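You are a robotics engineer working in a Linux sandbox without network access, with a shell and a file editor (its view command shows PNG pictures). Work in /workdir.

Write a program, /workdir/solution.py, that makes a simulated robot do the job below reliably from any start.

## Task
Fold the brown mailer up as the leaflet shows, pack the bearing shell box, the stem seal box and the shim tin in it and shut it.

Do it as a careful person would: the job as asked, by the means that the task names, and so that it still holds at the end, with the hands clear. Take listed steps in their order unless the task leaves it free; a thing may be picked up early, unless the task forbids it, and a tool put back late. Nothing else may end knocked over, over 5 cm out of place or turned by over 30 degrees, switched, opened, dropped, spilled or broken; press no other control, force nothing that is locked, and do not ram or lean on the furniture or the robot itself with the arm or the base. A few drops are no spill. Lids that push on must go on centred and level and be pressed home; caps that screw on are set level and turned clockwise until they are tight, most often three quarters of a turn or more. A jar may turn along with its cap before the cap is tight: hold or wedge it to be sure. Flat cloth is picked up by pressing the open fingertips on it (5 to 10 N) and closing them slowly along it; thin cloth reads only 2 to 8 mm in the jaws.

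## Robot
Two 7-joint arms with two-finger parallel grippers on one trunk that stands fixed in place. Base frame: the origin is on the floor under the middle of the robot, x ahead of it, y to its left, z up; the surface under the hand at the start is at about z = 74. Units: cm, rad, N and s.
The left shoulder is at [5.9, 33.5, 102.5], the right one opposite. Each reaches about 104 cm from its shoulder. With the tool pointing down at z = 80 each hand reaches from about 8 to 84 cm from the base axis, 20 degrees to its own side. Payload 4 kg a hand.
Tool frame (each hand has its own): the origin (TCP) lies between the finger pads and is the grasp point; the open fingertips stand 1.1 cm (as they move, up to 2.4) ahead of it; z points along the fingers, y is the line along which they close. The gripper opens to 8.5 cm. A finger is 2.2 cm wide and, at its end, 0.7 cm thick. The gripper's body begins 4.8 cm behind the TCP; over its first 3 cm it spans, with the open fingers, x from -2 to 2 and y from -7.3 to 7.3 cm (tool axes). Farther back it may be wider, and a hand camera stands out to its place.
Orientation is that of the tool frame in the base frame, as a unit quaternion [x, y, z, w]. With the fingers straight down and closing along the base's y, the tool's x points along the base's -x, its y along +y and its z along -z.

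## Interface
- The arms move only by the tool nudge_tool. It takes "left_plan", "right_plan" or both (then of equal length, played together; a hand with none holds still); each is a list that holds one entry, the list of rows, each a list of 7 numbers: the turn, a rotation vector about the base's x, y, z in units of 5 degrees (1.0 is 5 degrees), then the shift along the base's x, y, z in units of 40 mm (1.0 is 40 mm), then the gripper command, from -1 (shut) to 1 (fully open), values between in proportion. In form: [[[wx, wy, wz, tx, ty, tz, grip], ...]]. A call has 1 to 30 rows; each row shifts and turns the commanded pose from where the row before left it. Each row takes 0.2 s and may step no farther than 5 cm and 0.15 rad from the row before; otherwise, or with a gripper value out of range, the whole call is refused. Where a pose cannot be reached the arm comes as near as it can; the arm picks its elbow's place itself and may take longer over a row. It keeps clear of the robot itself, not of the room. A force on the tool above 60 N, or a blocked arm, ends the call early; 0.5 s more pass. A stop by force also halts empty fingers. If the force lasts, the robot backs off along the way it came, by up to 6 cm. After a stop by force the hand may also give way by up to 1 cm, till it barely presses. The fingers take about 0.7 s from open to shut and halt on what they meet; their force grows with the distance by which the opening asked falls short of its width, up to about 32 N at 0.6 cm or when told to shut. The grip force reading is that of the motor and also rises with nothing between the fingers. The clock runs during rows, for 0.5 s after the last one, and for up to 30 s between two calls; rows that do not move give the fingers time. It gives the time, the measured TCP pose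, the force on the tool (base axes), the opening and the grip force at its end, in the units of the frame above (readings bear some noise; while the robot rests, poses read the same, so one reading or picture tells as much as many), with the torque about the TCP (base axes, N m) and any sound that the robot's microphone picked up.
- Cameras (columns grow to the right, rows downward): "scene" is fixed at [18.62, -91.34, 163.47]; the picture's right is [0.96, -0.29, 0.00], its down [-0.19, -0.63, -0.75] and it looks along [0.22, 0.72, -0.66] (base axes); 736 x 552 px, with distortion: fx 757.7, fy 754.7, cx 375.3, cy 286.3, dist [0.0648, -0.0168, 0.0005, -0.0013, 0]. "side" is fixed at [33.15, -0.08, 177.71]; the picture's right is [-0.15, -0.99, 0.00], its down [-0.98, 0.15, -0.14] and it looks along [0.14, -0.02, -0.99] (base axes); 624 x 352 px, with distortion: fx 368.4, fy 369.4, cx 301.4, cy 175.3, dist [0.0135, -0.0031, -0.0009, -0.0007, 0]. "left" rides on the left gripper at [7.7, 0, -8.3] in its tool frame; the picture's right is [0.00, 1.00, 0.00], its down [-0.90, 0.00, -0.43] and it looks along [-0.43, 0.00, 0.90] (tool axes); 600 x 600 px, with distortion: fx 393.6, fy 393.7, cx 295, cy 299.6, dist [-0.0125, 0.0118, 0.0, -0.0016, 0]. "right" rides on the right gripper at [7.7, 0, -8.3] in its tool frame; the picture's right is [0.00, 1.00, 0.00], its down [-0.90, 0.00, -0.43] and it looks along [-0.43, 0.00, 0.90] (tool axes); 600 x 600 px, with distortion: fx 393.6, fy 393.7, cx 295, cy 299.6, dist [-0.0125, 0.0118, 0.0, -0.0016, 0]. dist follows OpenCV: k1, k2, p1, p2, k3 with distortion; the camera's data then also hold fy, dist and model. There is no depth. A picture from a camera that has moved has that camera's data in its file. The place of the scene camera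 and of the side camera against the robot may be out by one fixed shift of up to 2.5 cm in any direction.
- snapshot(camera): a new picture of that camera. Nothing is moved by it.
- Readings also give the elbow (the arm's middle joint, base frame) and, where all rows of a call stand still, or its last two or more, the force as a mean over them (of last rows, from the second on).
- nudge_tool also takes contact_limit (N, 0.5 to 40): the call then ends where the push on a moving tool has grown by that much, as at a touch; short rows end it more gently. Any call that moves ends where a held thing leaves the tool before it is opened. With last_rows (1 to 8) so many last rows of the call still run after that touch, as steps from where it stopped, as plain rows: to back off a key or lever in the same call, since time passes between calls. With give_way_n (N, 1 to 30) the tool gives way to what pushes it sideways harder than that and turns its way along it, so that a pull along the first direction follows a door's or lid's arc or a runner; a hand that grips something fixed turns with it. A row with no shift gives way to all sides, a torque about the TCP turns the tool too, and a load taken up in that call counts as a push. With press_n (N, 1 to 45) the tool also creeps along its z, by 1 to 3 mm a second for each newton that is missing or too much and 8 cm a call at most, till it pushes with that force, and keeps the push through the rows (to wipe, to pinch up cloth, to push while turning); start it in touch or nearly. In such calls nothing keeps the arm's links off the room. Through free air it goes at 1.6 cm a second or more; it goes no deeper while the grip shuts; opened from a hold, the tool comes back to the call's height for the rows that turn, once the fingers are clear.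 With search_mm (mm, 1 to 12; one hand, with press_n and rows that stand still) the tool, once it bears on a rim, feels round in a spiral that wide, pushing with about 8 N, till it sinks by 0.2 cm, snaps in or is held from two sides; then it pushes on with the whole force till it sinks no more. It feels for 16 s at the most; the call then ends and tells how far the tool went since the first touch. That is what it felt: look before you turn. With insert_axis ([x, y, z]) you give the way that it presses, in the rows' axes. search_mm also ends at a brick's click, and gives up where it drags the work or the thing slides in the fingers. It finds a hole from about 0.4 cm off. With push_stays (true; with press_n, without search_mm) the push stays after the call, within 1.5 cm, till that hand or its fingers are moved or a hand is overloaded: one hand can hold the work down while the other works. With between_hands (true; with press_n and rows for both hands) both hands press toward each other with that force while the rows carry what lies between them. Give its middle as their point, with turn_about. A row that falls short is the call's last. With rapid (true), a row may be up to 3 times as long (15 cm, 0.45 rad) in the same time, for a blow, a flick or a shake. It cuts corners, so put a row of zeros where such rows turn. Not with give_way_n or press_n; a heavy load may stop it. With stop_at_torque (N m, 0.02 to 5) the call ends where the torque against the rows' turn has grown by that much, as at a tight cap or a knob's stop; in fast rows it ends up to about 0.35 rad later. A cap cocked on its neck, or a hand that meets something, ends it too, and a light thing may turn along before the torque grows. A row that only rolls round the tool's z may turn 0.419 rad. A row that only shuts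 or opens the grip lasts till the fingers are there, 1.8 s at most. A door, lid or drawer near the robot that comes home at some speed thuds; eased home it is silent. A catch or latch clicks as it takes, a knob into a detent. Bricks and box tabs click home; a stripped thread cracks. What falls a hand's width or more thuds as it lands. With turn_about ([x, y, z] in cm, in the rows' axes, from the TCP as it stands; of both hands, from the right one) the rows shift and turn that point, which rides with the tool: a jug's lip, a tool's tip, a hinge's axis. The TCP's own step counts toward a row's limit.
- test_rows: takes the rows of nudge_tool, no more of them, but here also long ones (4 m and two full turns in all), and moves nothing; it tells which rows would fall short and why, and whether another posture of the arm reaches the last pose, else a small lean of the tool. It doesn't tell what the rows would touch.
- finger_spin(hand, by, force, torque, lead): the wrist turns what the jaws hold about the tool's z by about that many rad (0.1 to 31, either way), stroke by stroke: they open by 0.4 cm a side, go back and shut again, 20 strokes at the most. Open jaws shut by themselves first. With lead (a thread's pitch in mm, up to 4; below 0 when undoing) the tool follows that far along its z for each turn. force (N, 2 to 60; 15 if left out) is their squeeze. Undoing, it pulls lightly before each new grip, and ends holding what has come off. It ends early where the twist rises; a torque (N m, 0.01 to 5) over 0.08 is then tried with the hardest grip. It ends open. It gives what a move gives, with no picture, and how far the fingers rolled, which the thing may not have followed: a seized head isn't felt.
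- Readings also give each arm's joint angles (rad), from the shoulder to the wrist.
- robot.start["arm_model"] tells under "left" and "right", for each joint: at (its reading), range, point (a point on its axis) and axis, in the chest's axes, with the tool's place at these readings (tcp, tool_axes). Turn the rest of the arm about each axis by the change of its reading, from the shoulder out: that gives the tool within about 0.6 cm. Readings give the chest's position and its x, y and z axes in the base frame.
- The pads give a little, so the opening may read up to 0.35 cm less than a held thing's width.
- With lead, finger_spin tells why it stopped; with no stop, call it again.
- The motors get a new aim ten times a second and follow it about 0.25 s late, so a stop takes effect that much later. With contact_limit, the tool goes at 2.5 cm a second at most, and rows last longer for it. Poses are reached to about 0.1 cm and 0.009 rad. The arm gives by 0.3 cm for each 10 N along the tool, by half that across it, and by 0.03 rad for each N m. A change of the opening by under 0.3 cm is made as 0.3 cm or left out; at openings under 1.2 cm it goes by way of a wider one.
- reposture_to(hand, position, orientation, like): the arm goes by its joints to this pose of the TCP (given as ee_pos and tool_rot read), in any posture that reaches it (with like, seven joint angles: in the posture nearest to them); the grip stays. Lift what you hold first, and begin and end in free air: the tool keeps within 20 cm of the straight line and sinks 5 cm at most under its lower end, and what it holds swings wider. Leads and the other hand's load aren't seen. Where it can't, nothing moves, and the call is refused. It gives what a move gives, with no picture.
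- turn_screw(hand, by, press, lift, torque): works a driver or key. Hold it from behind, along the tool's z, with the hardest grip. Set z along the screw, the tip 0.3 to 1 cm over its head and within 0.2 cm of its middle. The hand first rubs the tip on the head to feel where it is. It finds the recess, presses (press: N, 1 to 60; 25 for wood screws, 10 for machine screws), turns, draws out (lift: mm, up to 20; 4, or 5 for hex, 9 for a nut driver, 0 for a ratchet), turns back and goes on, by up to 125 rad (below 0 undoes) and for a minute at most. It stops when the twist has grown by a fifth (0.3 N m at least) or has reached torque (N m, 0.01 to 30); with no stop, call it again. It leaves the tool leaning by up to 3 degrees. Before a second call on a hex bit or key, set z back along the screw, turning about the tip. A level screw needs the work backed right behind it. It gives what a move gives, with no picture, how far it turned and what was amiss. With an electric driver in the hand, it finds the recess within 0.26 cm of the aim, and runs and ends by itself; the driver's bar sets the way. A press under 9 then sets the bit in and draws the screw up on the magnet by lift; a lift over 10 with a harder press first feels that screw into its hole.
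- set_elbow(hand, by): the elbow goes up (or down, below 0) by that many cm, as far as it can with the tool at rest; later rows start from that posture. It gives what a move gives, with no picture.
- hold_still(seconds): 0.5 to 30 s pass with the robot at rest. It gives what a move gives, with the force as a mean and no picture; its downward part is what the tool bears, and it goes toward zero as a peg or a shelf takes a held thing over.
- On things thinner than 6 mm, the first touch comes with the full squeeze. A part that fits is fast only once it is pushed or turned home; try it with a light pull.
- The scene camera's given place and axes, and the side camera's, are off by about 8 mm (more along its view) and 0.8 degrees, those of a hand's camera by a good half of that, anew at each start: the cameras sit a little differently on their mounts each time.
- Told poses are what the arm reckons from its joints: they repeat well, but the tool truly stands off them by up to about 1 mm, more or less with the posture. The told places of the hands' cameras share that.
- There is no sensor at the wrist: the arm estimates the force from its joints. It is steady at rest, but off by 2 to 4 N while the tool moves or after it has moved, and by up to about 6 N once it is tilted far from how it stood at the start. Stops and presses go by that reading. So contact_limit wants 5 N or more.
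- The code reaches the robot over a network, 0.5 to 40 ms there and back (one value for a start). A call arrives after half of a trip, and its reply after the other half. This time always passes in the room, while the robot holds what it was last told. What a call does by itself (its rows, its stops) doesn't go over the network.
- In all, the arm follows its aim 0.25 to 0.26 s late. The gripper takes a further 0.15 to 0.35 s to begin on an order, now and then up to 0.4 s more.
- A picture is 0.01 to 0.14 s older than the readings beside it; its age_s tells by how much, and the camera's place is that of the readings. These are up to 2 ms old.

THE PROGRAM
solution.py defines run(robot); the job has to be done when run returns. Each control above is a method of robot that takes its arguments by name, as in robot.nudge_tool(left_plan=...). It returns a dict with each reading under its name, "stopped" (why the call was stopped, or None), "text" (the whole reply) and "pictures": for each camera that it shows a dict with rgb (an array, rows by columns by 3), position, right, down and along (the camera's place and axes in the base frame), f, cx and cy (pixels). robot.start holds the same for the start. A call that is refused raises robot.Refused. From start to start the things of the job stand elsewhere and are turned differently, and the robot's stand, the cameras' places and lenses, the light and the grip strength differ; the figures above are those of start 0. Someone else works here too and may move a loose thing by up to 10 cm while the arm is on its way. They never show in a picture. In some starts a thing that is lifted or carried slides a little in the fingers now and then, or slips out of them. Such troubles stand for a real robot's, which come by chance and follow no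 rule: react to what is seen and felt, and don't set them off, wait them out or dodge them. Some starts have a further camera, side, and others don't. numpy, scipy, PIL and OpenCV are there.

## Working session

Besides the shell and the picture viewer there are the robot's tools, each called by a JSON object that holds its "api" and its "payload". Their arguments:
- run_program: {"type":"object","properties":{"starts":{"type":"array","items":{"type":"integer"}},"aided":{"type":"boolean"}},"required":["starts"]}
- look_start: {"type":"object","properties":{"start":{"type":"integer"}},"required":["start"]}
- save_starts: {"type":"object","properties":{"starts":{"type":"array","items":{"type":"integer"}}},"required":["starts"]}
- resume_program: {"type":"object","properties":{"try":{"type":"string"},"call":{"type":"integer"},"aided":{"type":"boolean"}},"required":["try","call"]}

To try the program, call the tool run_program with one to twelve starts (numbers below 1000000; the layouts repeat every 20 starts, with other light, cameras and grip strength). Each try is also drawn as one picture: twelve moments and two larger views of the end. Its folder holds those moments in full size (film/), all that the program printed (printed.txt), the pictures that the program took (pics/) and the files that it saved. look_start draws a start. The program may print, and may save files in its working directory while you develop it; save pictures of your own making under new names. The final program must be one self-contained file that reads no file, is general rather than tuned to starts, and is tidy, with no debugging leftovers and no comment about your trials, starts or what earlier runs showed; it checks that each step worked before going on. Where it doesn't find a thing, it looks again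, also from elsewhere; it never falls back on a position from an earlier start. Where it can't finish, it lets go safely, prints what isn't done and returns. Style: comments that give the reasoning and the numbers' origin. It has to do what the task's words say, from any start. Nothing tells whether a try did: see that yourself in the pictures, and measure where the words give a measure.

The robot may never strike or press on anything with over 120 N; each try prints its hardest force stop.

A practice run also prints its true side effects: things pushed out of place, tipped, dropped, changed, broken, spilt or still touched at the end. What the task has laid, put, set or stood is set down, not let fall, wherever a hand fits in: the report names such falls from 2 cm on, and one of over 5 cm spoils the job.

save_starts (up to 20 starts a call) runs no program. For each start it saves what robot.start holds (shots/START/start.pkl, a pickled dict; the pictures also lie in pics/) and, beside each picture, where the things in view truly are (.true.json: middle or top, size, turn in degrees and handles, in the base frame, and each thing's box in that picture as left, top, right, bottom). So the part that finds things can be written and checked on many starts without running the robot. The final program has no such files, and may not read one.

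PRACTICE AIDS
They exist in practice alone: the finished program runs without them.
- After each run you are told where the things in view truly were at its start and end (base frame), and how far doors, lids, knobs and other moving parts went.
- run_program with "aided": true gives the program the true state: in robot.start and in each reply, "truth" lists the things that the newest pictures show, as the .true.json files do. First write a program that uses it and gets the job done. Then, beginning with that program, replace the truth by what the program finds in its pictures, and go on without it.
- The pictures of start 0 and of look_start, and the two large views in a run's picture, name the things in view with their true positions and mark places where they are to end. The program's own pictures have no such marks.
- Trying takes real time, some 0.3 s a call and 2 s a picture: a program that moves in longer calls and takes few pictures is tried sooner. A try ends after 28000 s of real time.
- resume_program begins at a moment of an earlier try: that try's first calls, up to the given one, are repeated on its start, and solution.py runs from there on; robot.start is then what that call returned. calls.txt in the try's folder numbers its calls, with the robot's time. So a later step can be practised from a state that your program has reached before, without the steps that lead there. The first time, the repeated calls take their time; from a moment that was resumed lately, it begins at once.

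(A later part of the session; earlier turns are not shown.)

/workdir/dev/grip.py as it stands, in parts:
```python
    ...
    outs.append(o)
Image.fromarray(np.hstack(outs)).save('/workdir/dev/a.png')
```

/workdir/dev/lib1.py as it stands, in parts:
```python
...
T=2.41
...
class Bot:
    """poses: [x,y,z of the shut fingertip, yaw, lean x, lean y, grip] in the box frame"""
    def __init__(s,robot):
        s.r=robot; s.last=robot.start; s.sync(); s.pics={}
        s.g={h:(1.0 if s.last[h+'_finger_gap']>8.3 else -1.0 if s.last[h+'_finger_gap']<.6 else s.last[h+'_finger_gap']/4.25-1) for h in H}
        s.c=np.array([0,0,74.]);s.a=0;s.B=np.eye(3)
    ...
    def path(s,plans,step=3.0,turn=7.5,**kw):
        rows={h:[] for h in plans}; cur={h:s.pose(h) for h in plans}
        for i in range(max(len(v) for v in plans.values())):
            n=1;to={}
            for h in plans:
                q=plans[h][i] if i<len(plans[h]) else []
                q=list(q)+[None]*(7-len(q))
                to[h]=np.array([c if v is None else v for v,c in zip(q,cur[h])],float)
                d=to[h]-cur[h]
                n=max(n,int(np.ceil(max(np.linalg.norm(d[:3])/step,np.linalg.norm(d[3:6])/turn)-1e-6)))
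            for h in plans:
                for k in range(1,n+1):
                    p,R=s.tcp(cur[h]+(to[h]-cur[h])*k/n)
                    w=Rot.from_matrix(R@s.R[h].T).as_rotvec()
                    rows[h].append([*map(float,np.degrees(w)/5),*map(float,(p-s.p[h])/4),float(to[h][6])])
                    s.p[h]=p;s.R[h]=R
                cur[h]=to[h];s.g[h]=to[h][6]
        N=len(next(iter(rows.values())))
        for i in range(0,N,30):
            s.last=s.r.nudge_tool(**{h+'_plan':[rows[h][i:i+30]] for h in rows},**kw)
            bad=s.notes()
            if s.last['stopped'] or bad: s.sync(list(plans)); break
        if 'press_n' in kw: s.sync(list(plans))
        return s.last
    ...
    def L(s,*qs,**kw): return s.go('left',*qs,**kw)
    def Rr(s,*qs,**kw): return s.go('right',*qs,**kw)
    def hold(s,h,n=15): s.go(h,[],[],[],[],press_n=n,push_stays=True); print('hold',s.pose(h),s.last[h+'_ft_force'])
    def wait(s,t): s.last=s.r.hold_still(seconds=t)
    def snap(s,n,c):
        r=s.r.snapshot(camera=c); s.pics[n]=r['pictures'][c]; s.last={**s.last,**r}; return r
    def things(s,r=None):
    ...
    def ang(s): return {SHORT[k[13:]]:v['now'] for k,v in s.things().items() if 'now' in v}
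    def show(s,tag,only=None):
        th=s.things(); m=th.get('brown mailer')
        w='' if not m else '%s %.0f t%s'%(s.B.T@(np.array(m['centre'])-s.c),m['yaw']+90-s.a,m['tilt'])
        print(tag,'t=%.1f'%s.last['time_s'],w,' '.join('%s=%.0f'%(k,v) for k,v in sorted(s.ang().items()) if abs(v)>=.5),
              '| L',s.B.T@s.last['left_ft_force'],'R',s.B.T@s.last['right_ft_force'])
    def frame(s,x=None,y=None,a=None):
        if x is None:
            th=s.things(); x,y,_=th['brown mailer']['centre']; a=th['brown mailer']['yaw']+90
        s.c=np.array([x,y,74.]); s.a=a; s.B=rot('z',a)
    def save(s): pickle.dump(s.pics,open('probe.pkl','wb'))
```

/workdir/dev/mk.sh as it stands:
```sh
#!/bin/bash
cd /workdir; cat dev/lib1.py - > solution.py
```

```bash
cd /workdir; dev/mk.sh <<'E'
def run(robot):
    b=Bot(robot); b.frame(40.8,1.9,-14.6)
    b.path({'left':[[3,14,22,90,0,0,-1],[3,14,22,180,0,0,-1]],'right':[[-10,-12,22,0,0,0,-1]]})
    b.snap('s0','side')
    b.L([3,7,.6,180,10,15]); b.hold('left',15)
    # right finger leans sideways and a little to the front
    b.Rr([-16,-7,6,0,-22,0],[-15.5,-7,-3.6],[-13,-7,-3.4])
    def tip(th,r=5.3):
        t=np.radians(th)
        px,pz=-6.15-r*np.cos(t)-.15*np.sin(t),.15+r*np.sin(t)-.15*np.cos(t)
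        return [px-1.02,-7,pz-0.41]
    b.Rr([-13.0,-7,-2],step=.5); b.snap('s1','side'); b.show('0')
    cur=0
    for top in (15,30,60,90,110,130):
        b.Rr(*[tip(a,6.2) for a in np.arange(cur+7.5,top+1,7.5)],tip(top,6.2),step=1); b.show('at %d'%top)
        b.wait(1); b.show('   ')
        lo=max(top-60,-15)
        b.Rr(*[tip(a,6.2) for a in np.arange(top-7.5,lo-1,-7.5)],step=1); b.show('   off'); cur=lo
        b.wait(4); b.show('   ')
    b.wait(20); b.show('   ')
    b.snap('s2','side');b.snap('s3','scene')
    b.save()
E
```

```text
(no output)
```

{"api": "run_program", "payload": {"starts": [0], "aided": true}}

```text
start 0: the program ran to its end; ended at 96 s after 34 calls; force stops 0; side effects: mailer is still touched; picture: runs/010_start0/film.png
truly, at the start (base frame, cm): brown mailer middle [40.8, 1.9, 74.1], turned -105.0 degrees; bearing shell box middle [54.2, -35.5, 74.8], turned 176.0 degrees; brown mailer inside top [41.2, 1.8, 74.3], turned -105.0 degrees; stem seal box middle [51.6, 41.5, 74.8], turned 164.0 degrees; shim tin middle [65.1, -21.5, 74.8], turned -136.0 degrees; brown mailer left wall top middle [45.2, 18.9, 74.1], turned to 0.0 degrees (shut 90.0, open 0.0); brown mailer left back ear middle [53.2, 11.9, 74.1], turned to 0.0 degrees (shut 90.0, open 0.0); brown mailer left inner wall middle [46.1, 22.5, 74.1], turned to 0.0 degrees (shut 90.0, open 0.0); brown mailer left outer wall middle [44.3, 15.3, 74.1], turned to 0.0 degrees (shut 90.0, open 0.0); brown mailer right back ear middle [46.7, -12.8, 74.1], turned to 0.0 degrees (shut 90.0, open 0.0); brown mailer right lid wing middle [56.3, -14.3, 74.1], turned to 0.0 degrees (shut 90.0, open 0.0); brown mailer left lid wing middle [62.2, 8.5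, 74.1], turned to 0.0 degrees (shut 90.0, open 0.0); brown mailer right inner wall middle [35.4, -18.7, 74.1], turned to 0.0 degrees (shut 90.0, open 0.0); brown mailer right wall top middle [36.4, -15.1, 74.1], turned to 0.0 degrees (shut 90.0, open 0.0); brown mailer left front ear middle [34.8, 16.6, 74.1], turned to -0.0 degrees (shut 90.0, open 0.0); brown mailer right outer wall middle [37.3, -11.4, 74.1], turned to 0.0 degrees (shut 90.0, open 0.0)
truly, at the end (base frame, cm): brown mailer middle [41.1, 1.5, 74.1], turned -102.0 degrees; bearing shell box middle [54.2, -35.5, 74.8], turned 176.0 degrees; brown mailer inside top [41.5, 1.4, 74.3], turned -102.0 degrees; stem seal box middle [51.6, 41.5, 74.8], turned 164.0 degrees; shim tin middle [65.1, -21.5, 74.8], turned -136.0 degrees; brown mailer left outer wall middle [44.0, 15.0, 74.2], turned to 0.0 degrees (shut 90.0, open 0.0); brown mailer left back ear middle [53.1, 12.0, 74.2], turned to 0.0 degrees (shut 90.0, open 0.0); brown mailer front wall middle [31.8, 3.5, 74.2], turned to -0.0 degrees (shut 90.0, open 0.0); brown mailer right front ear middle [29.2, -9.0, 74.2], turned to 0.2 degrees (shut 90.0, open 0.0); brown mailer back wall middle [50.5, -0.5, 74.1], turned to 0.0 degrees (shut 90.0, open 0.0); brown mailer left wall top middle [44.8, 18.7, 74.2], turned to -0.0 degrees (shut 90.0, open 0.0); brown mailer left front ear middle [34.5, 15.9, 74.2], turned to 0.0 degrees (shut 90.0, open 0.0); brown mailer left inner wall middle [45.6, 22.3, 74.2], turned to -0.0 degrees (shut 90.0, open 0.0); brown mailer right outer wall middle [38.2, -12.0, 74.2], turned to 0.6 degrees (shut 90.0, open 0.0); brown mailer left lid wing middle [62.3, 9.0, 74.2], turned to 0.0 degrees (shut 90.0, open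 0.0); brown mailer right wall top middle [37.4, -15.7, 74.2], turned to -0.0 degrees (shut 90.0, open 0.0)
truly, parts that move: brown mailer left wall top turns from 90 (shut) to 0 (open) degrees: 0 at the start, 0 to 0 on the way, -0 at the end; brown mailer left back ear turns from 90 (shut) to 0 (open) degrees: 0 at the start, 0 to 0 on the way, 0 at the end; brown mailer left inner wall turns from 90 (shut) to 0 (open) degrees: 0 at the start, 0 to 0 on the way, -0 at the end; brown mailer left outer wall turns from 90 (shut) to 0 (open) degrees: 0 at the start, 0 to 0 on the way, 0 at the end; brown mailer right back ear turns from 90 (shut) to 0 (open) degrees: 0 at the start, 0 to 0 on the way, 0 at the end; brown mailer right lid wing turns from 90 (shut) to 0 (open) degrees: 0 at the start, 0 to 0 on the way, 0 at the end; brown mailer left lid wing turns from 90 (shut) to 0 (open) degrees: 0 at the start, 0 to 0 on the way, 0 at the end; brown mailer right inner wall turns from 90 (shut) to 0 (open) degrees: 0 at the start, 0 to 0 on the way, 0 at the end
hold [  2.99   7.     0.44 179.95   9.34  14.99  -1.  ] [0.9, 4.7, 14.5]
0 t=12.6 [ 0.15 -0.17  0.1 ] 1 t0 F=4 | L [ 0.27  4.51 14.2 ] R [-1.27 -1.47  1.2 ]
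at 15 t=14.2 [ 0.39 -0.31  0.1 ] 3 t0 F=0 | L [ 1.18  3.41 14.  ] R [ 1.99  0.31 -0.3 ]
    t=15.8 [ 0.39 -0.31  0.1 ] 3 t0 F=0 | L [ 1.25  3.53 13.9 ] R [ 2.08  0.34 -0.3 ]
   off t=17.2 [ 0.39 -0.31  0.5 ] 3 t2 B=1 F=-7 ro=2 | L [-1.12  3.12 17.8 ] R [-5.25 -6.02 36.6 ]
    t=21.7 [ 0.39 -0.31  0.6 ] 3 t2 B=2 F=-9 ro=2 | L [-1.25  1.64 15.9 ] R [-4.93 -4.49 35.2 ]
at 30 t=23.7 [ 0.39 -0.31  0.1 ] 3 t0 ro=1 | L [ 1.42  3.26 14.1 ] R [ 0.07  0.12 -0.6 ]
    t=25.2 [ 0.39 -0.31  0.1 ] 3 t0 ro=1 | L [ 1.33  3.24 14.  ] R [ 0.24  0.27 -0.7 ]
   off t=27.0 [ 0.39 -0.31  0.5 ] 3 t2 B=1 F=-7 ro=2 | L [-0.38  4.24 18.1 ] R [-6.92 -8.73 37.9 ]
    t=31.5 [ 0.39 -0.31  0.6 ] 3 t2 B=2 F=-9 ro=2 | L [-0.68  3.03 16.1 ] R [-7.22 -7.98 36.4 ]
at 60 t=34.2 [ 0.39 -0.31  0.1 ] 3 t0 ro=1 | L [ 1.28  3.43 15.2 ] R [-0.51  0.38 -1.2 ]
    t=35.8 [ 0.39 -0.31  0.1 ] 3 t0 ro=1 | L [ 1.25  3.53 15.  ] R [-0.58  0.26 -0.9 ]
   off t=37.9 [ 0.39 -0.31  0.1 ] 3 t0 ro=1 | L [ 1.37  3.46 14.9 ] R [-0.14 -0.66  5.7 ]
    t=42.5 [ 0.39 -0.31  0.1 ] 3 t0 ro=1 | L [ 1.35  3.14 14.9 ] R [ 0.15 -0.58  5.8 ]
at 90 t=45.6 [ 0.39 -0.31  0.1 ] 3 t0 ro=1 | L [ 1.37  3.46 15.  ] R [ 0.16 -1.41  0.5 ]
    t=47.1 [ 0.39 -0.31  0.1 ] 3 t0 ro=1 | L [ 1.2   3.31 15.2 ] R [ 0.16 -1.41  0.5 ]
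   off t=49.3 [ 0.39 -0.31  0.1 ] 3 t0 ro=1 | L [ 1.52  3.29 15.  ] R [ 4.66 -0.44 -0.9 ]
    t=53.8 [ 0.39 -0.31  0.1 ] 3 t0 ro=1 | L [ 1.38  3.05 15.1 ] R [ 3.56  0.2  -0.8 ]
at 110 t=56.5 [ 0.39 -0.31  0.1 ] 3 t0 ro=1 | L [ 1.33  3.24 15.1 ] R [-0.48 -0.95 -1.4 ]
    t=58.1 [ 0.39 -0.31  0.1 ] 3 t0 ro=1 | L [ 1.23  3.21 15.1 ] R [-0.38 -0.93 -1.5 ]
   off t=60.2 [ 0.39 -0.31  0.1 ] 3 t0 ro=1 | L [ 1.5   2.97 14.8 ] R [ 0.96 -1.3   0.9 ]
    t=64.8 [ 0.39 -0.31  0.1 ] 3 t0 ro=1 | L [ 1.38  3.05 15.  ] R [ 0.16 -1.41  0.3 ]
at 130 t=67.5 [ 0.39 -0.31  0.1 ] 3 t0 ro=1 | L [ 1.28  3.02 15.  ] R [ 0.07  0.12 -0.2 ]
    t=69.0 [ 0.39 -0.31  0.1 ] 3 t0 ro=1 | L [ 1.38  3.05 14.8 ] R [-0.17  0.27 -0.3 ]
   off t=71.2 [ 0.39 -0.31  0.1 ] 3 t0 ro=1 | L [ 1.47  3.07 15.  ] R [-0.24  0.14 -1.  ]
    t=75.7 [ 0.39 -0.31  0.1 ] 3 t0 ro=1 | L [ 1.28  3.02 15.2 ] R [-0.24  0.14 -0.9 ]
    t=96.3 [ 0.39 -0.31  0.1 ] 3 t0 ro=1 | L [ 1.5   2.97 14.8 ] R [ 0.07  0.12 -0.7 ]
```

```bash
cd /workdir; cat > dev/common.py <<'E'
import pickle,numpy as np,cv2,json,glob
from PIL import Image
def proj(p,P):
    q=P-p['position']; x=q@p['right'];y=q@p['down'];z=np.maximum(q@p['along'],1e-3)
    x=x/z;y=y/z;k1,k2,p1,p2,k3=p['dist'];r2=np.minimum(x*x+y*y,3)
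    f=1+k1*r2+k2*r2*r2
    xd=x*f+2*p1*x*y+p2*(r2+2*x*x); yd=y*f+p1*(r2+2*y*y)+2*p2*x*y
    return p['f']*xd+p['cx'],p['fy']*yd+p['cy']
def truth(s):
    th={}
    for f in glob.glob(f'/workdir/shots/{s}/pics/*.true.json'):
        for t in json.load(open(f))['things']: th[t['name']]=t
    return th
def start(s): return pickle.load(open(f'/workdir/shots/{s}/start.pkl','rb'))
def frame(th):
    c=np.array(th['brown mailer']['centre'])
    l=np.array(th['brown mailer left inner wall']['centre'])-np.array(th['brown mailer right inner wall']['centre'])
    return c[0],c[1],np.degrees(np.arctan2(-l[0],l[1]))
def lastrun(): return sorted(glob.glob('/workdir/runs/*'))[-1]
E
cat > dev/top.py <<'E'
from common import *
S=4;outs=[]
for s in range(20):
    d=start(s);x,y,a=frame(truth(s));print(s,x,y,round(a,2),end='; ')
    r=np.radians(a);ex=np.array([np.cos(r),np.sin(r),0]);ey=np.array([-np.sin(r),np.cos(r),0])
    X,Y=np.meshgrid(np.arange(55,-30,-1/S),np.arange(48,-48,-1/S),indexing='ij')
    P=np.array([x,y,74.1])+X[...,None]*ex+Y[...,None]*ey
    p=d['pictures']['side'];u,v=proj(p,P)
    o=cv2.remap(p['rgb'],u.astype('f4'),v.astype('f4'),cv2.INTER_CUBIC)
    cv2.putText(o,str(s),(5,25),0,.8,(255,255,0),2);outs.append(o)
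Image.fromarray(np.vstack([np.hstack(outs[i:i+5]) for i in range(0,20,5)])).save('/workdir/dev/a.png')
E
cd dev; python3 top.py
```

```text
0 40.8 1.9 -14.56; 1 55.2 -7.3 2.96; 2 49.2 -10.5 8.64; 3 37.4 1.9 -20.05; 4 52.8 -15.3 21.2; 5 55.2 -2.6 -8.62; 6 55.9 2.5 8.09; 7 46.7 0.1 13.97; 8 49.3 3.4 1.88; 9 46.7 0.3 15.11; 10 37.9 -15.1 15.08; 11 42.0 -12.3 21.45; 12 44.9 -22.4 -7.14; 13 56.3 6.7 -8.64; 14 46.4 -3.1 -8.89; 15 54.3 -0.3 -26.63; 16 49.2 6.4 34.29; 17 46.8 -8.3 -19.45; 18 41.6 -7.9 25.42; 19 45.2 -11.3 11.92; 
```

View /workdir/dev/a.png

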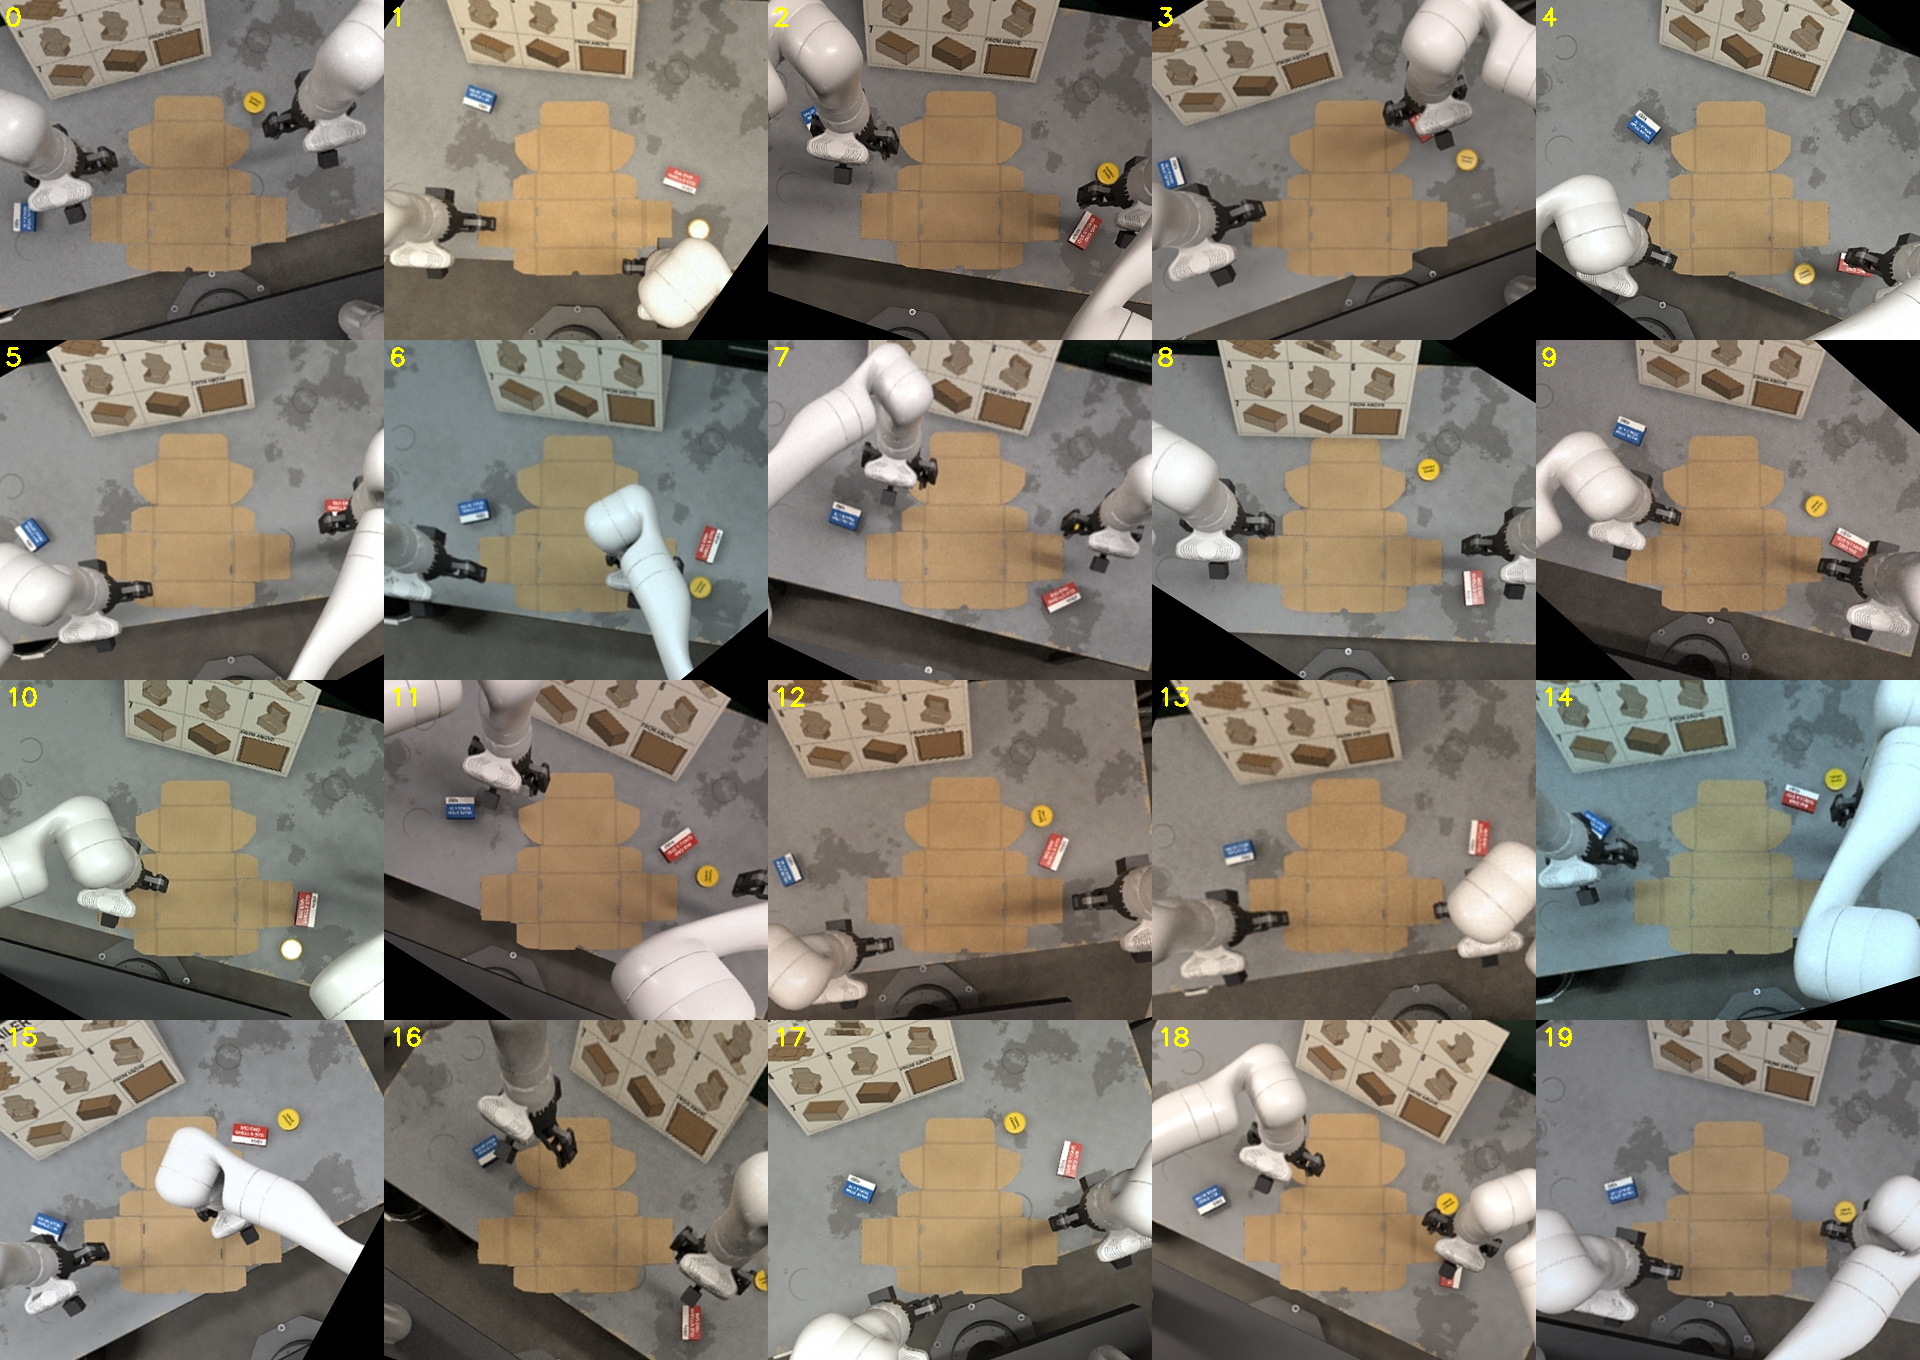

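```bash
cd /workdir; dev/mk.sh <<'E'
def run(robot):
    b=Bot(robot); b.frame(55.2,-7.3,2.96)
    b.path({'left':[[3,14,22,90,0,0,1],[3,14,22,180,0,0,1]],'right':[[-10,-12,22,0,0,0,-1]]})
    b.snap('s0','side')
    b.L([4,3,-.6,180,0,0]); b.hold('left',25)
    b.Rr([-17,-2,6,0,-50,0],[-15.5,-2,-2.5],[-12.3,-2,-2.5])
    def tip(th,r=5.3):
        t=np.radians(th)
        px,pz=-6.15-r*np.cos(t)-.15*np.sin(t),.15+r*np.sin(t)-.15*np.cos(t)
        return [px-0.71,-2,pz-0.84]
    b.snap('s1','side'); b.show('0')
    cur=-10
    for top in (15,30,60,90,110,130):
        b.Rr(*[tip(a) for a in np.arange(cur+7.5,top+1,7.5)],tip(top),step=1); b.show('at %d'%top)
        lo=max(top-60,-10)
        b.Rr(*[tip(a) for a in np.arange(top-7.5,lo-1,-7.5)],step=1); b.show('   off'); cur=lo
        b.wait(4); print(b.ang()['F'])
    b.wait(20); b.show('   ')
    b.snap('s2','side');b.snap('s3','scene')
    b.save()
E
```

```text
(no output)
```

{"api": "run_program", "payload": {"starts": [1], "aided": true}}

```text
start 1: the program ran to its end; ended at 90 s after 27 calls; force stops 0; side effects: mailer is still touched; picture: runs/011_start1/film.png
truly, at the start (base frame, cm): brown mailer middle [55.2, -7.3, 74.1], turned -87.0 degrees; bearing shell box middle [67.4, -33.8, 74.8], turned -107.0 degrees; brown mailer inside top [55.6, -7.3, 74.3], turned -87.0 degrees; stem seal box middle [85.7, 18.1, 74.8], turned -107.0 degrees; shim tin middle [55.0, -38.8, 74.8], turned -100.0 degrees; brown mailer left wall top middle [54.3, 10.3, 74.1], turned to 0.0 degrees (shut 90.0, open 0.0); brown mailer left inner wall middle [54.1, 14.0, 74.1], turned to 0.0 degrees (shut 90.0, open 0.0); brown mailer left outer wall middle [54.5, 6.5, 74.1], turned to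 0.0 degrees (shut 90.0, open 0.0); brown mailer right front ear middle [46.4, -20.5, 74.1], turned to -0.0 degrees (shut 90.0, open 0.0); brown mailer left front ear middle [45.1, 4.9, 74.1], turned to -0.0 degrees (shut 90.0, open 0.0); brown mailer left back ear middle [64.0, 5.9, 74.1], turned to 0.0 degrees (shut 90.0, open 0.0); brown mailer right inner wall middle [56.3, -28.6, 74.1], turned to 0.0 degrees (shut 90.0, open 0.0); brown mailer right wall top middle [56.1, -24.9, 74.1], turned to 0.0 degrees (shut 90.0, open 0.0); brown mailer right outer wall middle [55.9, -21.1, 74.1], turned to 0.0 degrees (shut 90.0, open 0.0); brown mailer front wall middle [45.6, -7.8, 74.1], turned to 0.0 degrees (shut 90.0, open 0.0); brown mailer back wall middle [64.8, -6.8, 74.1], turned to -0.0 degrees (shut 90.0, open 0.0)
truly, at the end (base frame, cm): brown mailer middle [55.5, -7.4, 74.1], turned -87.0 degrees; bearing shell box middle [67.4, -33.8, 74.8], turned -107.0 degrees; brown mailer inside top [55.9, -7.4, 74.3], turned -87.0 degrees; stem seal box middle [85.7, 18.1, 74.8], turned -107.0 degrees; shim tin middle [55.0, -38.8, 74.8], turned -100.0 degrees; brown mailer front wall middle [46.0, -7.9, 74.1], turned to -0.1 degrees (shut 90.0, open 0.0); brown mailer back wall middle [65.1, -7.0, 74.2], turned to 0.1 degrees (shut 90.0, open 0.0); brown mailer left back ear middle [64.4, 5.7, 74.2], turned to 0.6 degrees (shut 90.0, open 0.0); brown mailer left outer wall middle [54.9, 6.4, 74.2], turned to 0.7 degrees (shut 90.0, open 0.0); brown mailer right front ear middle [46.6, -20.6, 74.2], turned to 1.3 degrees (shut 90.0, open 0.0); brown mailer left wall top middle [54.7, 10.1, 74.2], turned to -0.0 degrees (shut 90.0, open 0.0); brown mailer lid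 middle [74.6, -6.6, 74.2], turned to -0.1 degrees (shut 90.0, open 0.0); brown mailer left front ear middle [45.5, 4.9, 74.2], turned to 1.3 degrees (shut 90.0, open 0.0); brown mailer right back ear middle [65.6, -19.7, 74.2], turned to 0.0 degrees (shut 90.0, open 0.0); brown mailer right outer wall middle [56.2, -21.2, 74.2], turned to 0.0 degrees (shut 90.0, open 0.0); brown mailer left lid wing middle [74.1, 5.2, 74.2], turned to 0.5 degrees (shut 90.0, open 0.0)
truly, parts that move: brown mailer left wall top turns from 90 (shut) to 0 (open) degrees: 0 at the start, 0 to 0 on the way, -0 at the end; brown mailer left inner wall turns from 90 (shut) to 0 (open) degrees: 0 at the start, 0 to 0 on the way, -0 at the end; brown mailer left outer wall turns from 90 (shut) to 0 (open) degrees: 0 at the start, 0 to 1.6 on the way, 0.7 at the end; brown mailer right front ear turns from 90 (shut) to 0 (open) degrees: -0 at the start, -0 to 3.6 on the way, 1.3 at the end; brown mailer left front ear turns from 90 (shut) to 0 (open) degrees: -0 at the start, -0 to 1.5 on the way, 1.3 at the end; brown mailer left back ear turns from 90 (shut) to 0 (open) degrees: 0 at the start, 0 to 0.7 on the way, 0.6 at the end; brown mailer right inner wall turns from 90 (shut) to 0 (open) degrees: 0 at the start, 0 to 0 on the way, 0 at the end; brown mailer right wall top turns from 90 (shut) to 0 (open) degrees: 0 at the start, 0 to 0 on the way, -0 at the end
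hold [  4.05   3.03  -1.1  179.79  -0.34   0.01   1.  ] [-8.8, 5.3, 23.2]
  note: right hand out of reach, approached as far as the arm can: row 7 (row 7: joint 4, 6 at its end (1 is at the shoulder); short by 2.1 cm and 0.087 rad)
0 t=14.4 [0.  0.  0.1] 0 t0  | L [-8.23  5.53 24.5 ] R [ 0.64  0.77 -0.7 ]
at 15 t=17.6 [ 0.3  -0.02  0.1 ] 0 t0 lo=1 rfe=1 | L [-4.44  3.23 24.3 ] R [-7.42 -2.12  0.5 ]
   off t=18.8 [ 0.29 -0.12  0.6 ] 0 t4 B=4 F=-14 lbe=0 lfe=1 lo=1 rfe=4 | L [-4.83  3.45 26.6 ] R [-13.62  -4.    33.1 ]
-15.8
at 30 t=25.1 [ 0.39 -0.12  0.1 ] 0 t0 lbe=1 lfe=1 lo=1 rfe=1 | L [-3.17  2.57 24.5 ] R [ 1.67 -0.59 -0.8 ]
   off t=26.6 [ 0.29 -0.12  0.7 ] -1 t4 B=4 F=-17 lbe=1 lfe=2 lo=1 lw=0 rfe=4 | L [-4.61  3.74 27.2 ] R [-4.59 -5.47 39.9 ]
-20.3
at 60 t=33.7 [ 0.29 -0.12  0.2 ] 0 t0 lbe=1 lfe=1 lo=1 lw=1 rfe=1 | L [-1.86  2.7  23.8 ] R [ 0.4  -0.02 -3.  ]
   off t=35.8 [ 0.29 -0.12  0.5 ] -1 t3 B=3 F=-13 lbe=1 lfe=1 lo=1 lw=1 rfe=3 | L [-3.79  2.2  26.3 ] R [-0.45 -2.98 27.6 ]
-14.2
at 90 t=43.5 [ 0.29 -0.12  0.2 ] 0 t0 lbe=1 lfe=1 lo=1 lw=1 rfe=1 | L [-3.09  2.26 23.4 ] R [-0.62 -0.37 -2.3 ]
   off t=45.7 [ 0.29 -0.12  0.1 ] 0 t0 lbe=1 lfe=1 lo=1 lw=1 rfe=1 | L [-3.18  2.37 23.5 ] R [-0.43  1.42  0.3 ]
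-0.1
at 110 t=53.0 [ 0.29 -0.12  0.1 ] 0 t0 lbe=1 lfe=1 lo=1 lw=0 rfe=1 | L [-3.36  2.78 24.8 ] R [-0.91 -0.25 -0.7 ]
   off t=55.1 [ 0.29 -0.12  0.1 ] 0 t0 lbe=1 lfe=1 lo=1 lw=0 rfe=1 | L [-3.27  2.57 25.  ] R [0.32 0.38 0.7 ]
-0.1
at 130 t=62.4 [ 0.29 -0.12  0.1 ] 0 t0 lbe=1 lfe=1 lo=1 rfe=1 | L [-3.27  2.67 24.7 ] R [-0.32  1.52 -2.6 ]
   off t=64.6 [ 0.29 -0.12  0.1 ] 0 t0 lbe=1 lfe=1 lo=1 lw=0 rfe=1 | L [-3.16  2.77 24.5 ] R [ 0.48 -0.43 -1.6 ]
-0.1
    t=89.6 [ 0.29 -0.12  0.1 ] 0 t0 lbe=1 lfe=1 lo=1 lw=0 rfe=1 | L [-3.17  2.57 24.7 ] R [ 0.38 -0.42 -1.6 ]
```

```bash
cd /workdir; cat > dev/kin.py <<'E'
import numpy as np,pickle
from scipy.spatial.transform import Rotation as Rot
_d=pickle.load(open('/workdir/shots/0/start.pkl','rb'))
CH=np.array([0,0,102.48])
def rv(a,t):
    K=np.array([[0,-a[2],a[1]],[a[2],0,-a[0]],[-a[1],a[0],0]]); return np.eye(3)+np.sin(t)*K+(1-np.cos(t))*K@K
class Arm:
    def __init__(s,h,d=_d):
        m=d['arm_model'][h]; s.at=np.array(m['at']); s.rng=np.array(m['range']); s.pt=np.array(m['point'])+CH
        s.ax=np.array(m['axis']); s.ax/=np.linalg.norm(s.ax,axis=1)[:,None]; s.tcp=np.array(m['tcp'])+CH; s.R0=np.array(m['tool_axes']).T; s.q=s.at.copy(); s.h=h
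    def fk(s,q):
        R=np.eye(3);t=np.zeros(3);P=[];A=[]
        for i in range(7):
            P.append(R@s.pt[i]+t);A.append(R@s.ax[i])
            Q=rv(s.ax[i],q[i]-s.at[i]); t=t+R@(s.pt[i]-Q@s.pt[i]); R=R@Q
        return R@s.tcp+t,R@s.R0,np.array(P),np.array(A)
    def ik(s,p,R,q=None,it=40):
        q=(s.q if q is None else q).copy()
        for k in range(it):
            x,Q,P,A=s.fk(q)
            e=np.r_[(p-x)/30,Rot.from_matrix(R@Q.T).as_rotvec()]
            if np.abs(e).max()<1e-3 and k>1: break
            J=np.vstack([np.cross(A,x-P).T/30,A.T])
            mar=np.minimum(q-s.rng[:,0],s.rng[:,1]-q); mid=s.rng.mean(1)
            g=np.where(mar<.35,np.sign(mid-q)*(.35-mar),0)*.3
            Jp=J.T@np.linalg.inv(J@J.T+1e-4*np.eye(6))
            dq=Jp@e+(np.eye(7)-Jp@J)@g
            dq*=min(1,.3/np.abs(dq).max())
            q=np.clip(q+dq,s.rng[:,0],s.rng[:,1])
        return q,np.abs(e).max()
def rot(ax,a): return Rot.from_euler(ax,a,degrees=True).as_matrix()
def orient(yaw,lx,ly): return Rot.from_rotvec(np.radians([-ly,lx,0])).as_matrix()@rot('z',yaw)@np.diag([-1.,1,-1])
def reach(h,tip,yaw,lx,ly):
    a=Arm(h); x0=a.tcp+[0,0,-2.41]; q=a.q
    for f in np.linspace(0,1,16)[1:]:
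        R=orient(yaw*f,lx*f,ly*f); q,e=a.ik(x0+(np.array(tip)-x0)*f-2.41*R[:,2],R,q,15)
    q,e=a.ik(np.array(tip)-2.41*R[:,2],R,q,60)
    return e<2e-3,q,a.fk(q)[2]
if __name__=='__main__':
    np.set_printoptions(precision=2,suppress=True,linewidth=200)
    for tip in ([25,-5,76],[35,-5,76],[45,-5,76],[60,-5,76],[45,-25,76]):
        print(tip,'rows lx -60..60, cols ly -75..30')
        for lx in range(-60,61,20):
            print('%4d'%lx,' '.join('#' if reach('right',tip,-90,lx,ly)[0] else '.' for ly in range(-75,31,15)))
E
cd dev; time python3 kin.py
```

```text
[25, -5, 76] rows lx -60..60, cols ly -75..30
 -60 . . . . # # # #
 -40 . . . . . # # #
 -20 . . . . . # # #
   0 # . . . # # # #
  20 # # # # # # # #
  40 # # # # # # # #
  60 # # # # # # # #
[35, -5, 76] rows lx -60..60, cols ly -75..30
 -60 # # . . . # # #
 -40 # . . . . # # #
 -20 # . . . # # # #
   0 # # # # # # # #
  20 # # # # # # # #
  40 # # # # # # # #
  60 # # # # # # # .
[45, -5, 76] rows lx -60..60, cols ly -75..30
 -60 # # # . # # # #
 -40 # # . . # # # #
 -20 # # # # # # # #
   0 # # # # # # # #
  20 # # # # # # # #
  40 # # # # # # # .
  60 # # # # # . . .
[60, -5, 76] rows lx -60..60, cols ly -75..30
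 -60 # # # # # # # #
 -40 # # # # # # # #
 -20 # # # # # # # #
   0 # # # # # # # #
  20 # # # # # # . .
  40 # # . . . . . .
  60 . . . . . . . .
[45, -25, 76] rows lx -60..60, cols ly -75..30
 -60 . # # . . . . #
 -40 # # # . . . # #
 -20 # # # # # # # #
   0 # # # # # # # #
  20 # # # # # # # #
  40 # # # # # # # #
  60 . # # # # . . .
real	0m6.294s
user	0m6.349s
sys	0m0.056s
```

```bash
cd /workdir; sed -i "s/if s.last\['stopped'\] or bad: s.sync(list(plans)); break/if bad and s.strict: s.save(); raise RuntimeError('reach')\n            if s.last['stopped'] or bad: s.sync(list(plans)); break/; s/    def __init__(s,robot):/    strict=True\n    def __init__(s,robot):/" dev/lib1.py; dev/mk.sh <<'E'
def run(robot):
    b=Bot(robot); b.frame(55.2,-7.3,2.96)
    b.path({'left':[[3,14,22,90,0,0,1],[3,14,22,180,0,0,1]],'right':[[-10,-12,22,0,0,0,-1]]})
    b.snap('s0','side')
    b.L([4,3,-.6,180,0,0]); b.hold('left',25)
    ln=np.radians(32); s=2.0
    def tip(th):
        t=np.radians(th); r=6.92 if t<np.pi/2-ln else 6.92-s
        p=np.array([-6.15-r*np.cos(t)-.15*np.sin(t),.15+r*np.sin(t)-.15*np.cos(t)])
        if t<np.pi/2-ln: p-=s*np.array([-np.sin(ln),np.cos(ln)])
        return [p[0]-1.1*np.cos(ln),-2,p[1]-1.1*np.sin(ln)]
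    q=tip(0)
    b.Rr([-17,-2,6,0,-32,0],[q[0]-2,-2,q[2]-.5],[q[0],-2,q[2]-.5])
    b.snap('s1','side'); b.show('0')
    cur=0
    for top in (15,30,60,90,110,130):
        b.Rr(*[tip(a) for a in np.arange(cur+7.5,top+1,7.5)],tip(top),step=1); b.show('at %d'%top)
        lo=max(top-60,-7.5)
        b.Rr(*[tip(a) for a in np.arange(top-7.5,lo-1,-7.5)],step=1); b.show('   off'); cur=lo
        b.wait(4); print(b.ang()['F'])
    b.wait(20); b.show('   ')
    b.snap('s2','side');b.snap('s3','scene')
    b.save()
E
```

```text
(no output)
```

{"api": "run_program", "payload": {"starts": [1], "aided": true}}

```text
start 1: the program ran to its end; ended at 87 s after 27 calls; force stops 0; side effects: mailer is still touched; mailer front is still touched; picture: runs/012_start1/film.png
truly, at the start (base frame, cm): brown mailer middle [55.2, -7.3, 74.1], turned -87.0 degrees; bearing shell box middle [67.4, -33.8, 74.8], turned -107.0 degrees; brown mailer inside top [55.6, -7.3, 74.3], turned -87.0 degrees; stem seal box middle [85.7, 18.1, 74.8], turned -107.0 degrees; shim tin middle [55.0, -38.8, 74.8], turned -100.0 degrees; brown mailer left wall top middle [54.3, 10.3, 74.1], turned to 0.0 degrees (shut 90.0, open 0.0); brown mailer left inner wall middle [54.1, 14.0, 74.1], turned to 0.0 degrees (shut 90.0, open 0.0); brown mailer left outer wall middle [54.5, 6.5, 74.1], turned to 0.0 degrees (shut 90.0, open 0.0); brown mailer right front ear middle [46.4, -20.5, 74.1], turned to -0.0 degrees (shut 90.0, open 0.0); brown mailer left front ear middle [45.1, 4.9, 74.1], turned to -0.0 degrees (shut 90.0, open 0.0); brown mailer left back ear middle [64.0, 5.9, 74.1], turned to 0.0 degrees (shut 90.0, open 0.0); brown mailer right inner wall middle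 [56.3, -28.6, 74.1], turned to 0.0 degrees (shut 90.0, open 0.0); brown mailer right wall top middle [56.1, -24.9, 74.1], turned to 0.0 degrees (shut 90.0, open 0.0); brown mailer right outer wall middle [55.9, -21.1, 74.1], turned to 0.0 degrees (shut 90.0, open 0.0); brown mailer front wall middle [45.6, -7.8, 74.1], turned to 0.0 degrees (shut 90.0, open 0.0); brown mailer back wall middle [64.8, -6.8, 74.1], turned to -0.0 degrees (shut 90.0, open 0.0)
truly, at the end (base frame, cm): brown mailer middle [55.6, -7.5, 74.1], turned -86.0 degrees; bearing shell box middle [67.4, -33.8, 74.8], turned -107.0 degrees; brown mailer inside top [56.0, -7.5, 74.3], turned -86.0 degrees; stem seal box middle [85.7, 18.1, 74.8], turned -107.0 degrees; shim tin middle [55.0, -38.8, 74.8], turned -100.0 degrees; brown mailer front wall middle [48.1, -8.0, 77.3], turned to 65.5 degrees (shut 90.0, open 0.0); brown mailer back wall middle [65.2, -6.9, 74.1], turned to 0.0 degrees (shut 90.0, open 0.0); brown mailer left back ear middle [64.3, 5.8, 74.2], turned to 0.0 degrees (shut 90.0, open 0.0); brown mailer left outer wall middle [54.8, 6.3, 74.2], turned to 0.0 degrees (shut 90.0, open 0.0); brown mailer right front ear middle [48.9, -20.7, 77.2], turned to -0.0 degrees (shut 90.0, open 0.0); brown mailer left front ear middle [47.3, 4.7, 77.2], turned to -0.0 degrees (shut 90.0, open 0.0); brown mailer left wall top middle [54.5, 10.0, 74.2], turned to -0.0 degrees (shut 90.0, open 0.0); brown mailer lid middle [74.6, -6.3, 74.2], turned to -0.0 degrees (shut 90.0, open 0.0); brown mailer right back ear middle [65.9, -19.7, 74.2], turned to 0.0 degrees (shut 90.0, open 0.0); brown mailer right outer wall middle [56.5, -21.3, 74.2], turned to 0.0 degrees (shut 90.0, open 0.0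); brown mailer left lid wing middle [74.0, 5.4, 74.2], turned to 0.0 degrees (shut 90.0, open 0.0)
truly, parts that move: brown mailer left wall top turns from 90 (shut) to 0 (open) degrees: 0 at the start, 0 to 0 on the way, -0 at the end; brown mailer left inner wall turns from 90 (shut) to 0 (open) degrees: 0 at the start, 0 to 0 on the way, -0 at the end; brown mailer left outer wall turns from 90 (shut) to 0 (open) degrees: 0 at the start, 0 to 0 on the way, 0 at the end; brown mailer right front ear turns from 90 (shut) to 0 (open) degrees: -0 at the start, -0 to -0 on the way, -0 at the end; brown mailer left front ear turns from 90 (shut) to 0 (open) degrees: -0 at the start, -0 to -0 on the way, -0 at the end; brown mailer left back ear turns from 90 (shut) to 0 (open) degrees: 0 at the start, 0 to 0 on the way, 0 at the end; brown mailer right inner wall turns from 90 (shut) to 0 (open) degrees: 0 at the start, 0 to 0 on the way, 0 at the end; brown mailer right wall top turns from 90 (shut) to 0 (open) degrees: 0 at the start, 0 to 0 on the way, 0 at the end
hold [  4.01   2.99  -1.09 179.9   -0.23   0.01   1.  ] [-9.2, 4.5, 23.5]
0 t=12.9 [0.  0.  0.1] 0 t0  | L [-9.63  5.5  25.4 ] R [-0.31 -0.18 -0.9 ]
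at 15 t=14.3 [ 0.19 -0.11  0.2 ] 0 t0 F=11 | L [-7.13  3.57 24.1 ] R [-3.38  0.48 -3.6 ]
   off t=15.4 [ 0.19 -0.11  0.1 ] 0 t0 F=1 | L [-6.75  3.15 23.9 ] R [0.63 0.47 0.  ]
1.3
at 30 t=21.7 [ 0.29 -0.22  0.2 ] 1 t0 F=24 | L [-4.97  2.56 24.4 ] R [-5.26 -1.03 -4.4 ]
   off t=23.2 [ 0.29 -0.22  0.1 ] 1 t0 F=8 | L [-5.08  2.47 24.2 ] R [-0.12 -0.29  0.2 ]
8.0
at 60 t=30.3 [ 0.39 -0.22  0.1 ] 1 t0 F=56 | L [-4.38  2.53 24.  ] R [-3.42 -0.22 -0.9 ]
   off t=32.5 [ 0.39 -0.22  0.1 ] 1 t0 F=25 | L [-4.5   2.14 24.  ] R [ 0.41  0.28 -0.5 ]
25.1
at 90 t=40.2 [ 0.39 -0.22  0.1 ] 1 t0 F=83 | L [-4.19  2.22 23.5 ] R [-4.33 -0.38 -1.7 ]
   off t=42.5 [ 0.39 -0.22  0.1 ] 1 t0 F=40 | L [-4.29  2.32 23.8 ] R [-0.09  0.11  0.6 ]
39.6
at 110 t=49.8 [ 0.39 -0.22  0.1 ] 1 t0 F=103 | L [-4.08  2.41 23.3 ] R [-3.22  1.67  2.8 ]
   off t=52.1 [ 0.39 -0.22  0.1 ] 1 t0 F=50 | L [-4.76  2.85 24.1 ] R [ 1.45  1.03 -0.1 ]
50.1
at 130 t=59.4 [ 0.39 -0.22  0.1 ] 1 t0 F=123 | L [-4.36  2.83 24.  ] R [-3.88  0.4   2.8 ]
   off t=61.5 [ 0.39 -0.22  0.1 ] 1 t0 F=66 | L [-4.66  2.84 24.  ] R [ 1.17  1.34 -1.7 ]
65.5
    t=86.6 [ 0.39 -0.22  0.1 ] 1 t0 F=66 | L [-4.35  2.93 24.2 ] R [ 1.16  1.14 -2.2 ]
```

```bash
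cd /workdir; tail -3 runs/012_start1/calls.txt; dev/mk.sh <<'E'
def run(robot):
    b=Bot(robot); b.frame(55.6,-7.5,3.8)
    def tip(th,ln=32,r=5.3):
        t=np.radians(th);ln=np.radians(ln)
        p=np.array([-6.15-r*np.cos(t)-.15*np.sin(t),.15+r*np.sin(t)-.15*np.cos(t)])
        return [p[0]-1.1*np.cos(ln),-2,p[1]-1.1*np.sin(ln)]
    b.snap('s1','side')
    b.Rr(*[tip(a) for a in range(70,121,10)],step=1); b.show('120')
    b.wait(15)
    b.Rr(*[tip(a) for a in range(110,39,-10)],step=1); b.show('off after 15 s at 120')
    for i in range(2):
        b.Rr(*[tip(a) for a in range(50,121,10)],*[tip(a) for a in range(110,39,-10)],step=1); b.show('again')
    b.Rr(*[tip(a) for a in range(70,131,10)],step=1); b.show('130')
    b.L([6,12,14]); b.show('holder off')
    def top(th,r=5.3):
        t=np.radians(th)
        p=np.array([-6.15-r*np.cos(t)-.15*np.sin(t),.15+r*np.sin(t)-.15*np.cos(t)])
        ln=min(32,180-th-8)
        ln=max(ln,0);l=np.radians(ln)
        return [p[0]-1.1*np.cos(l)*0,-2,p[1]+.1,0,-ln,0]
    for a in (140,150,160,170,176):
        b.Rr(top(a),step=.5,contact_limit=15); b.show('%d'%a)
    b.Rr(*[top(a) for a in (160,150,140)],*[tip(a) for a in range(130,49,-10)],step=1); b.show('off')
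    b.snap('s2','side');b.snap('s3','scene')
    b.save()
E
```

```text
25 86.6 s hold_still
26 86.6 s snapshot
27 86.7 s snapshot
```

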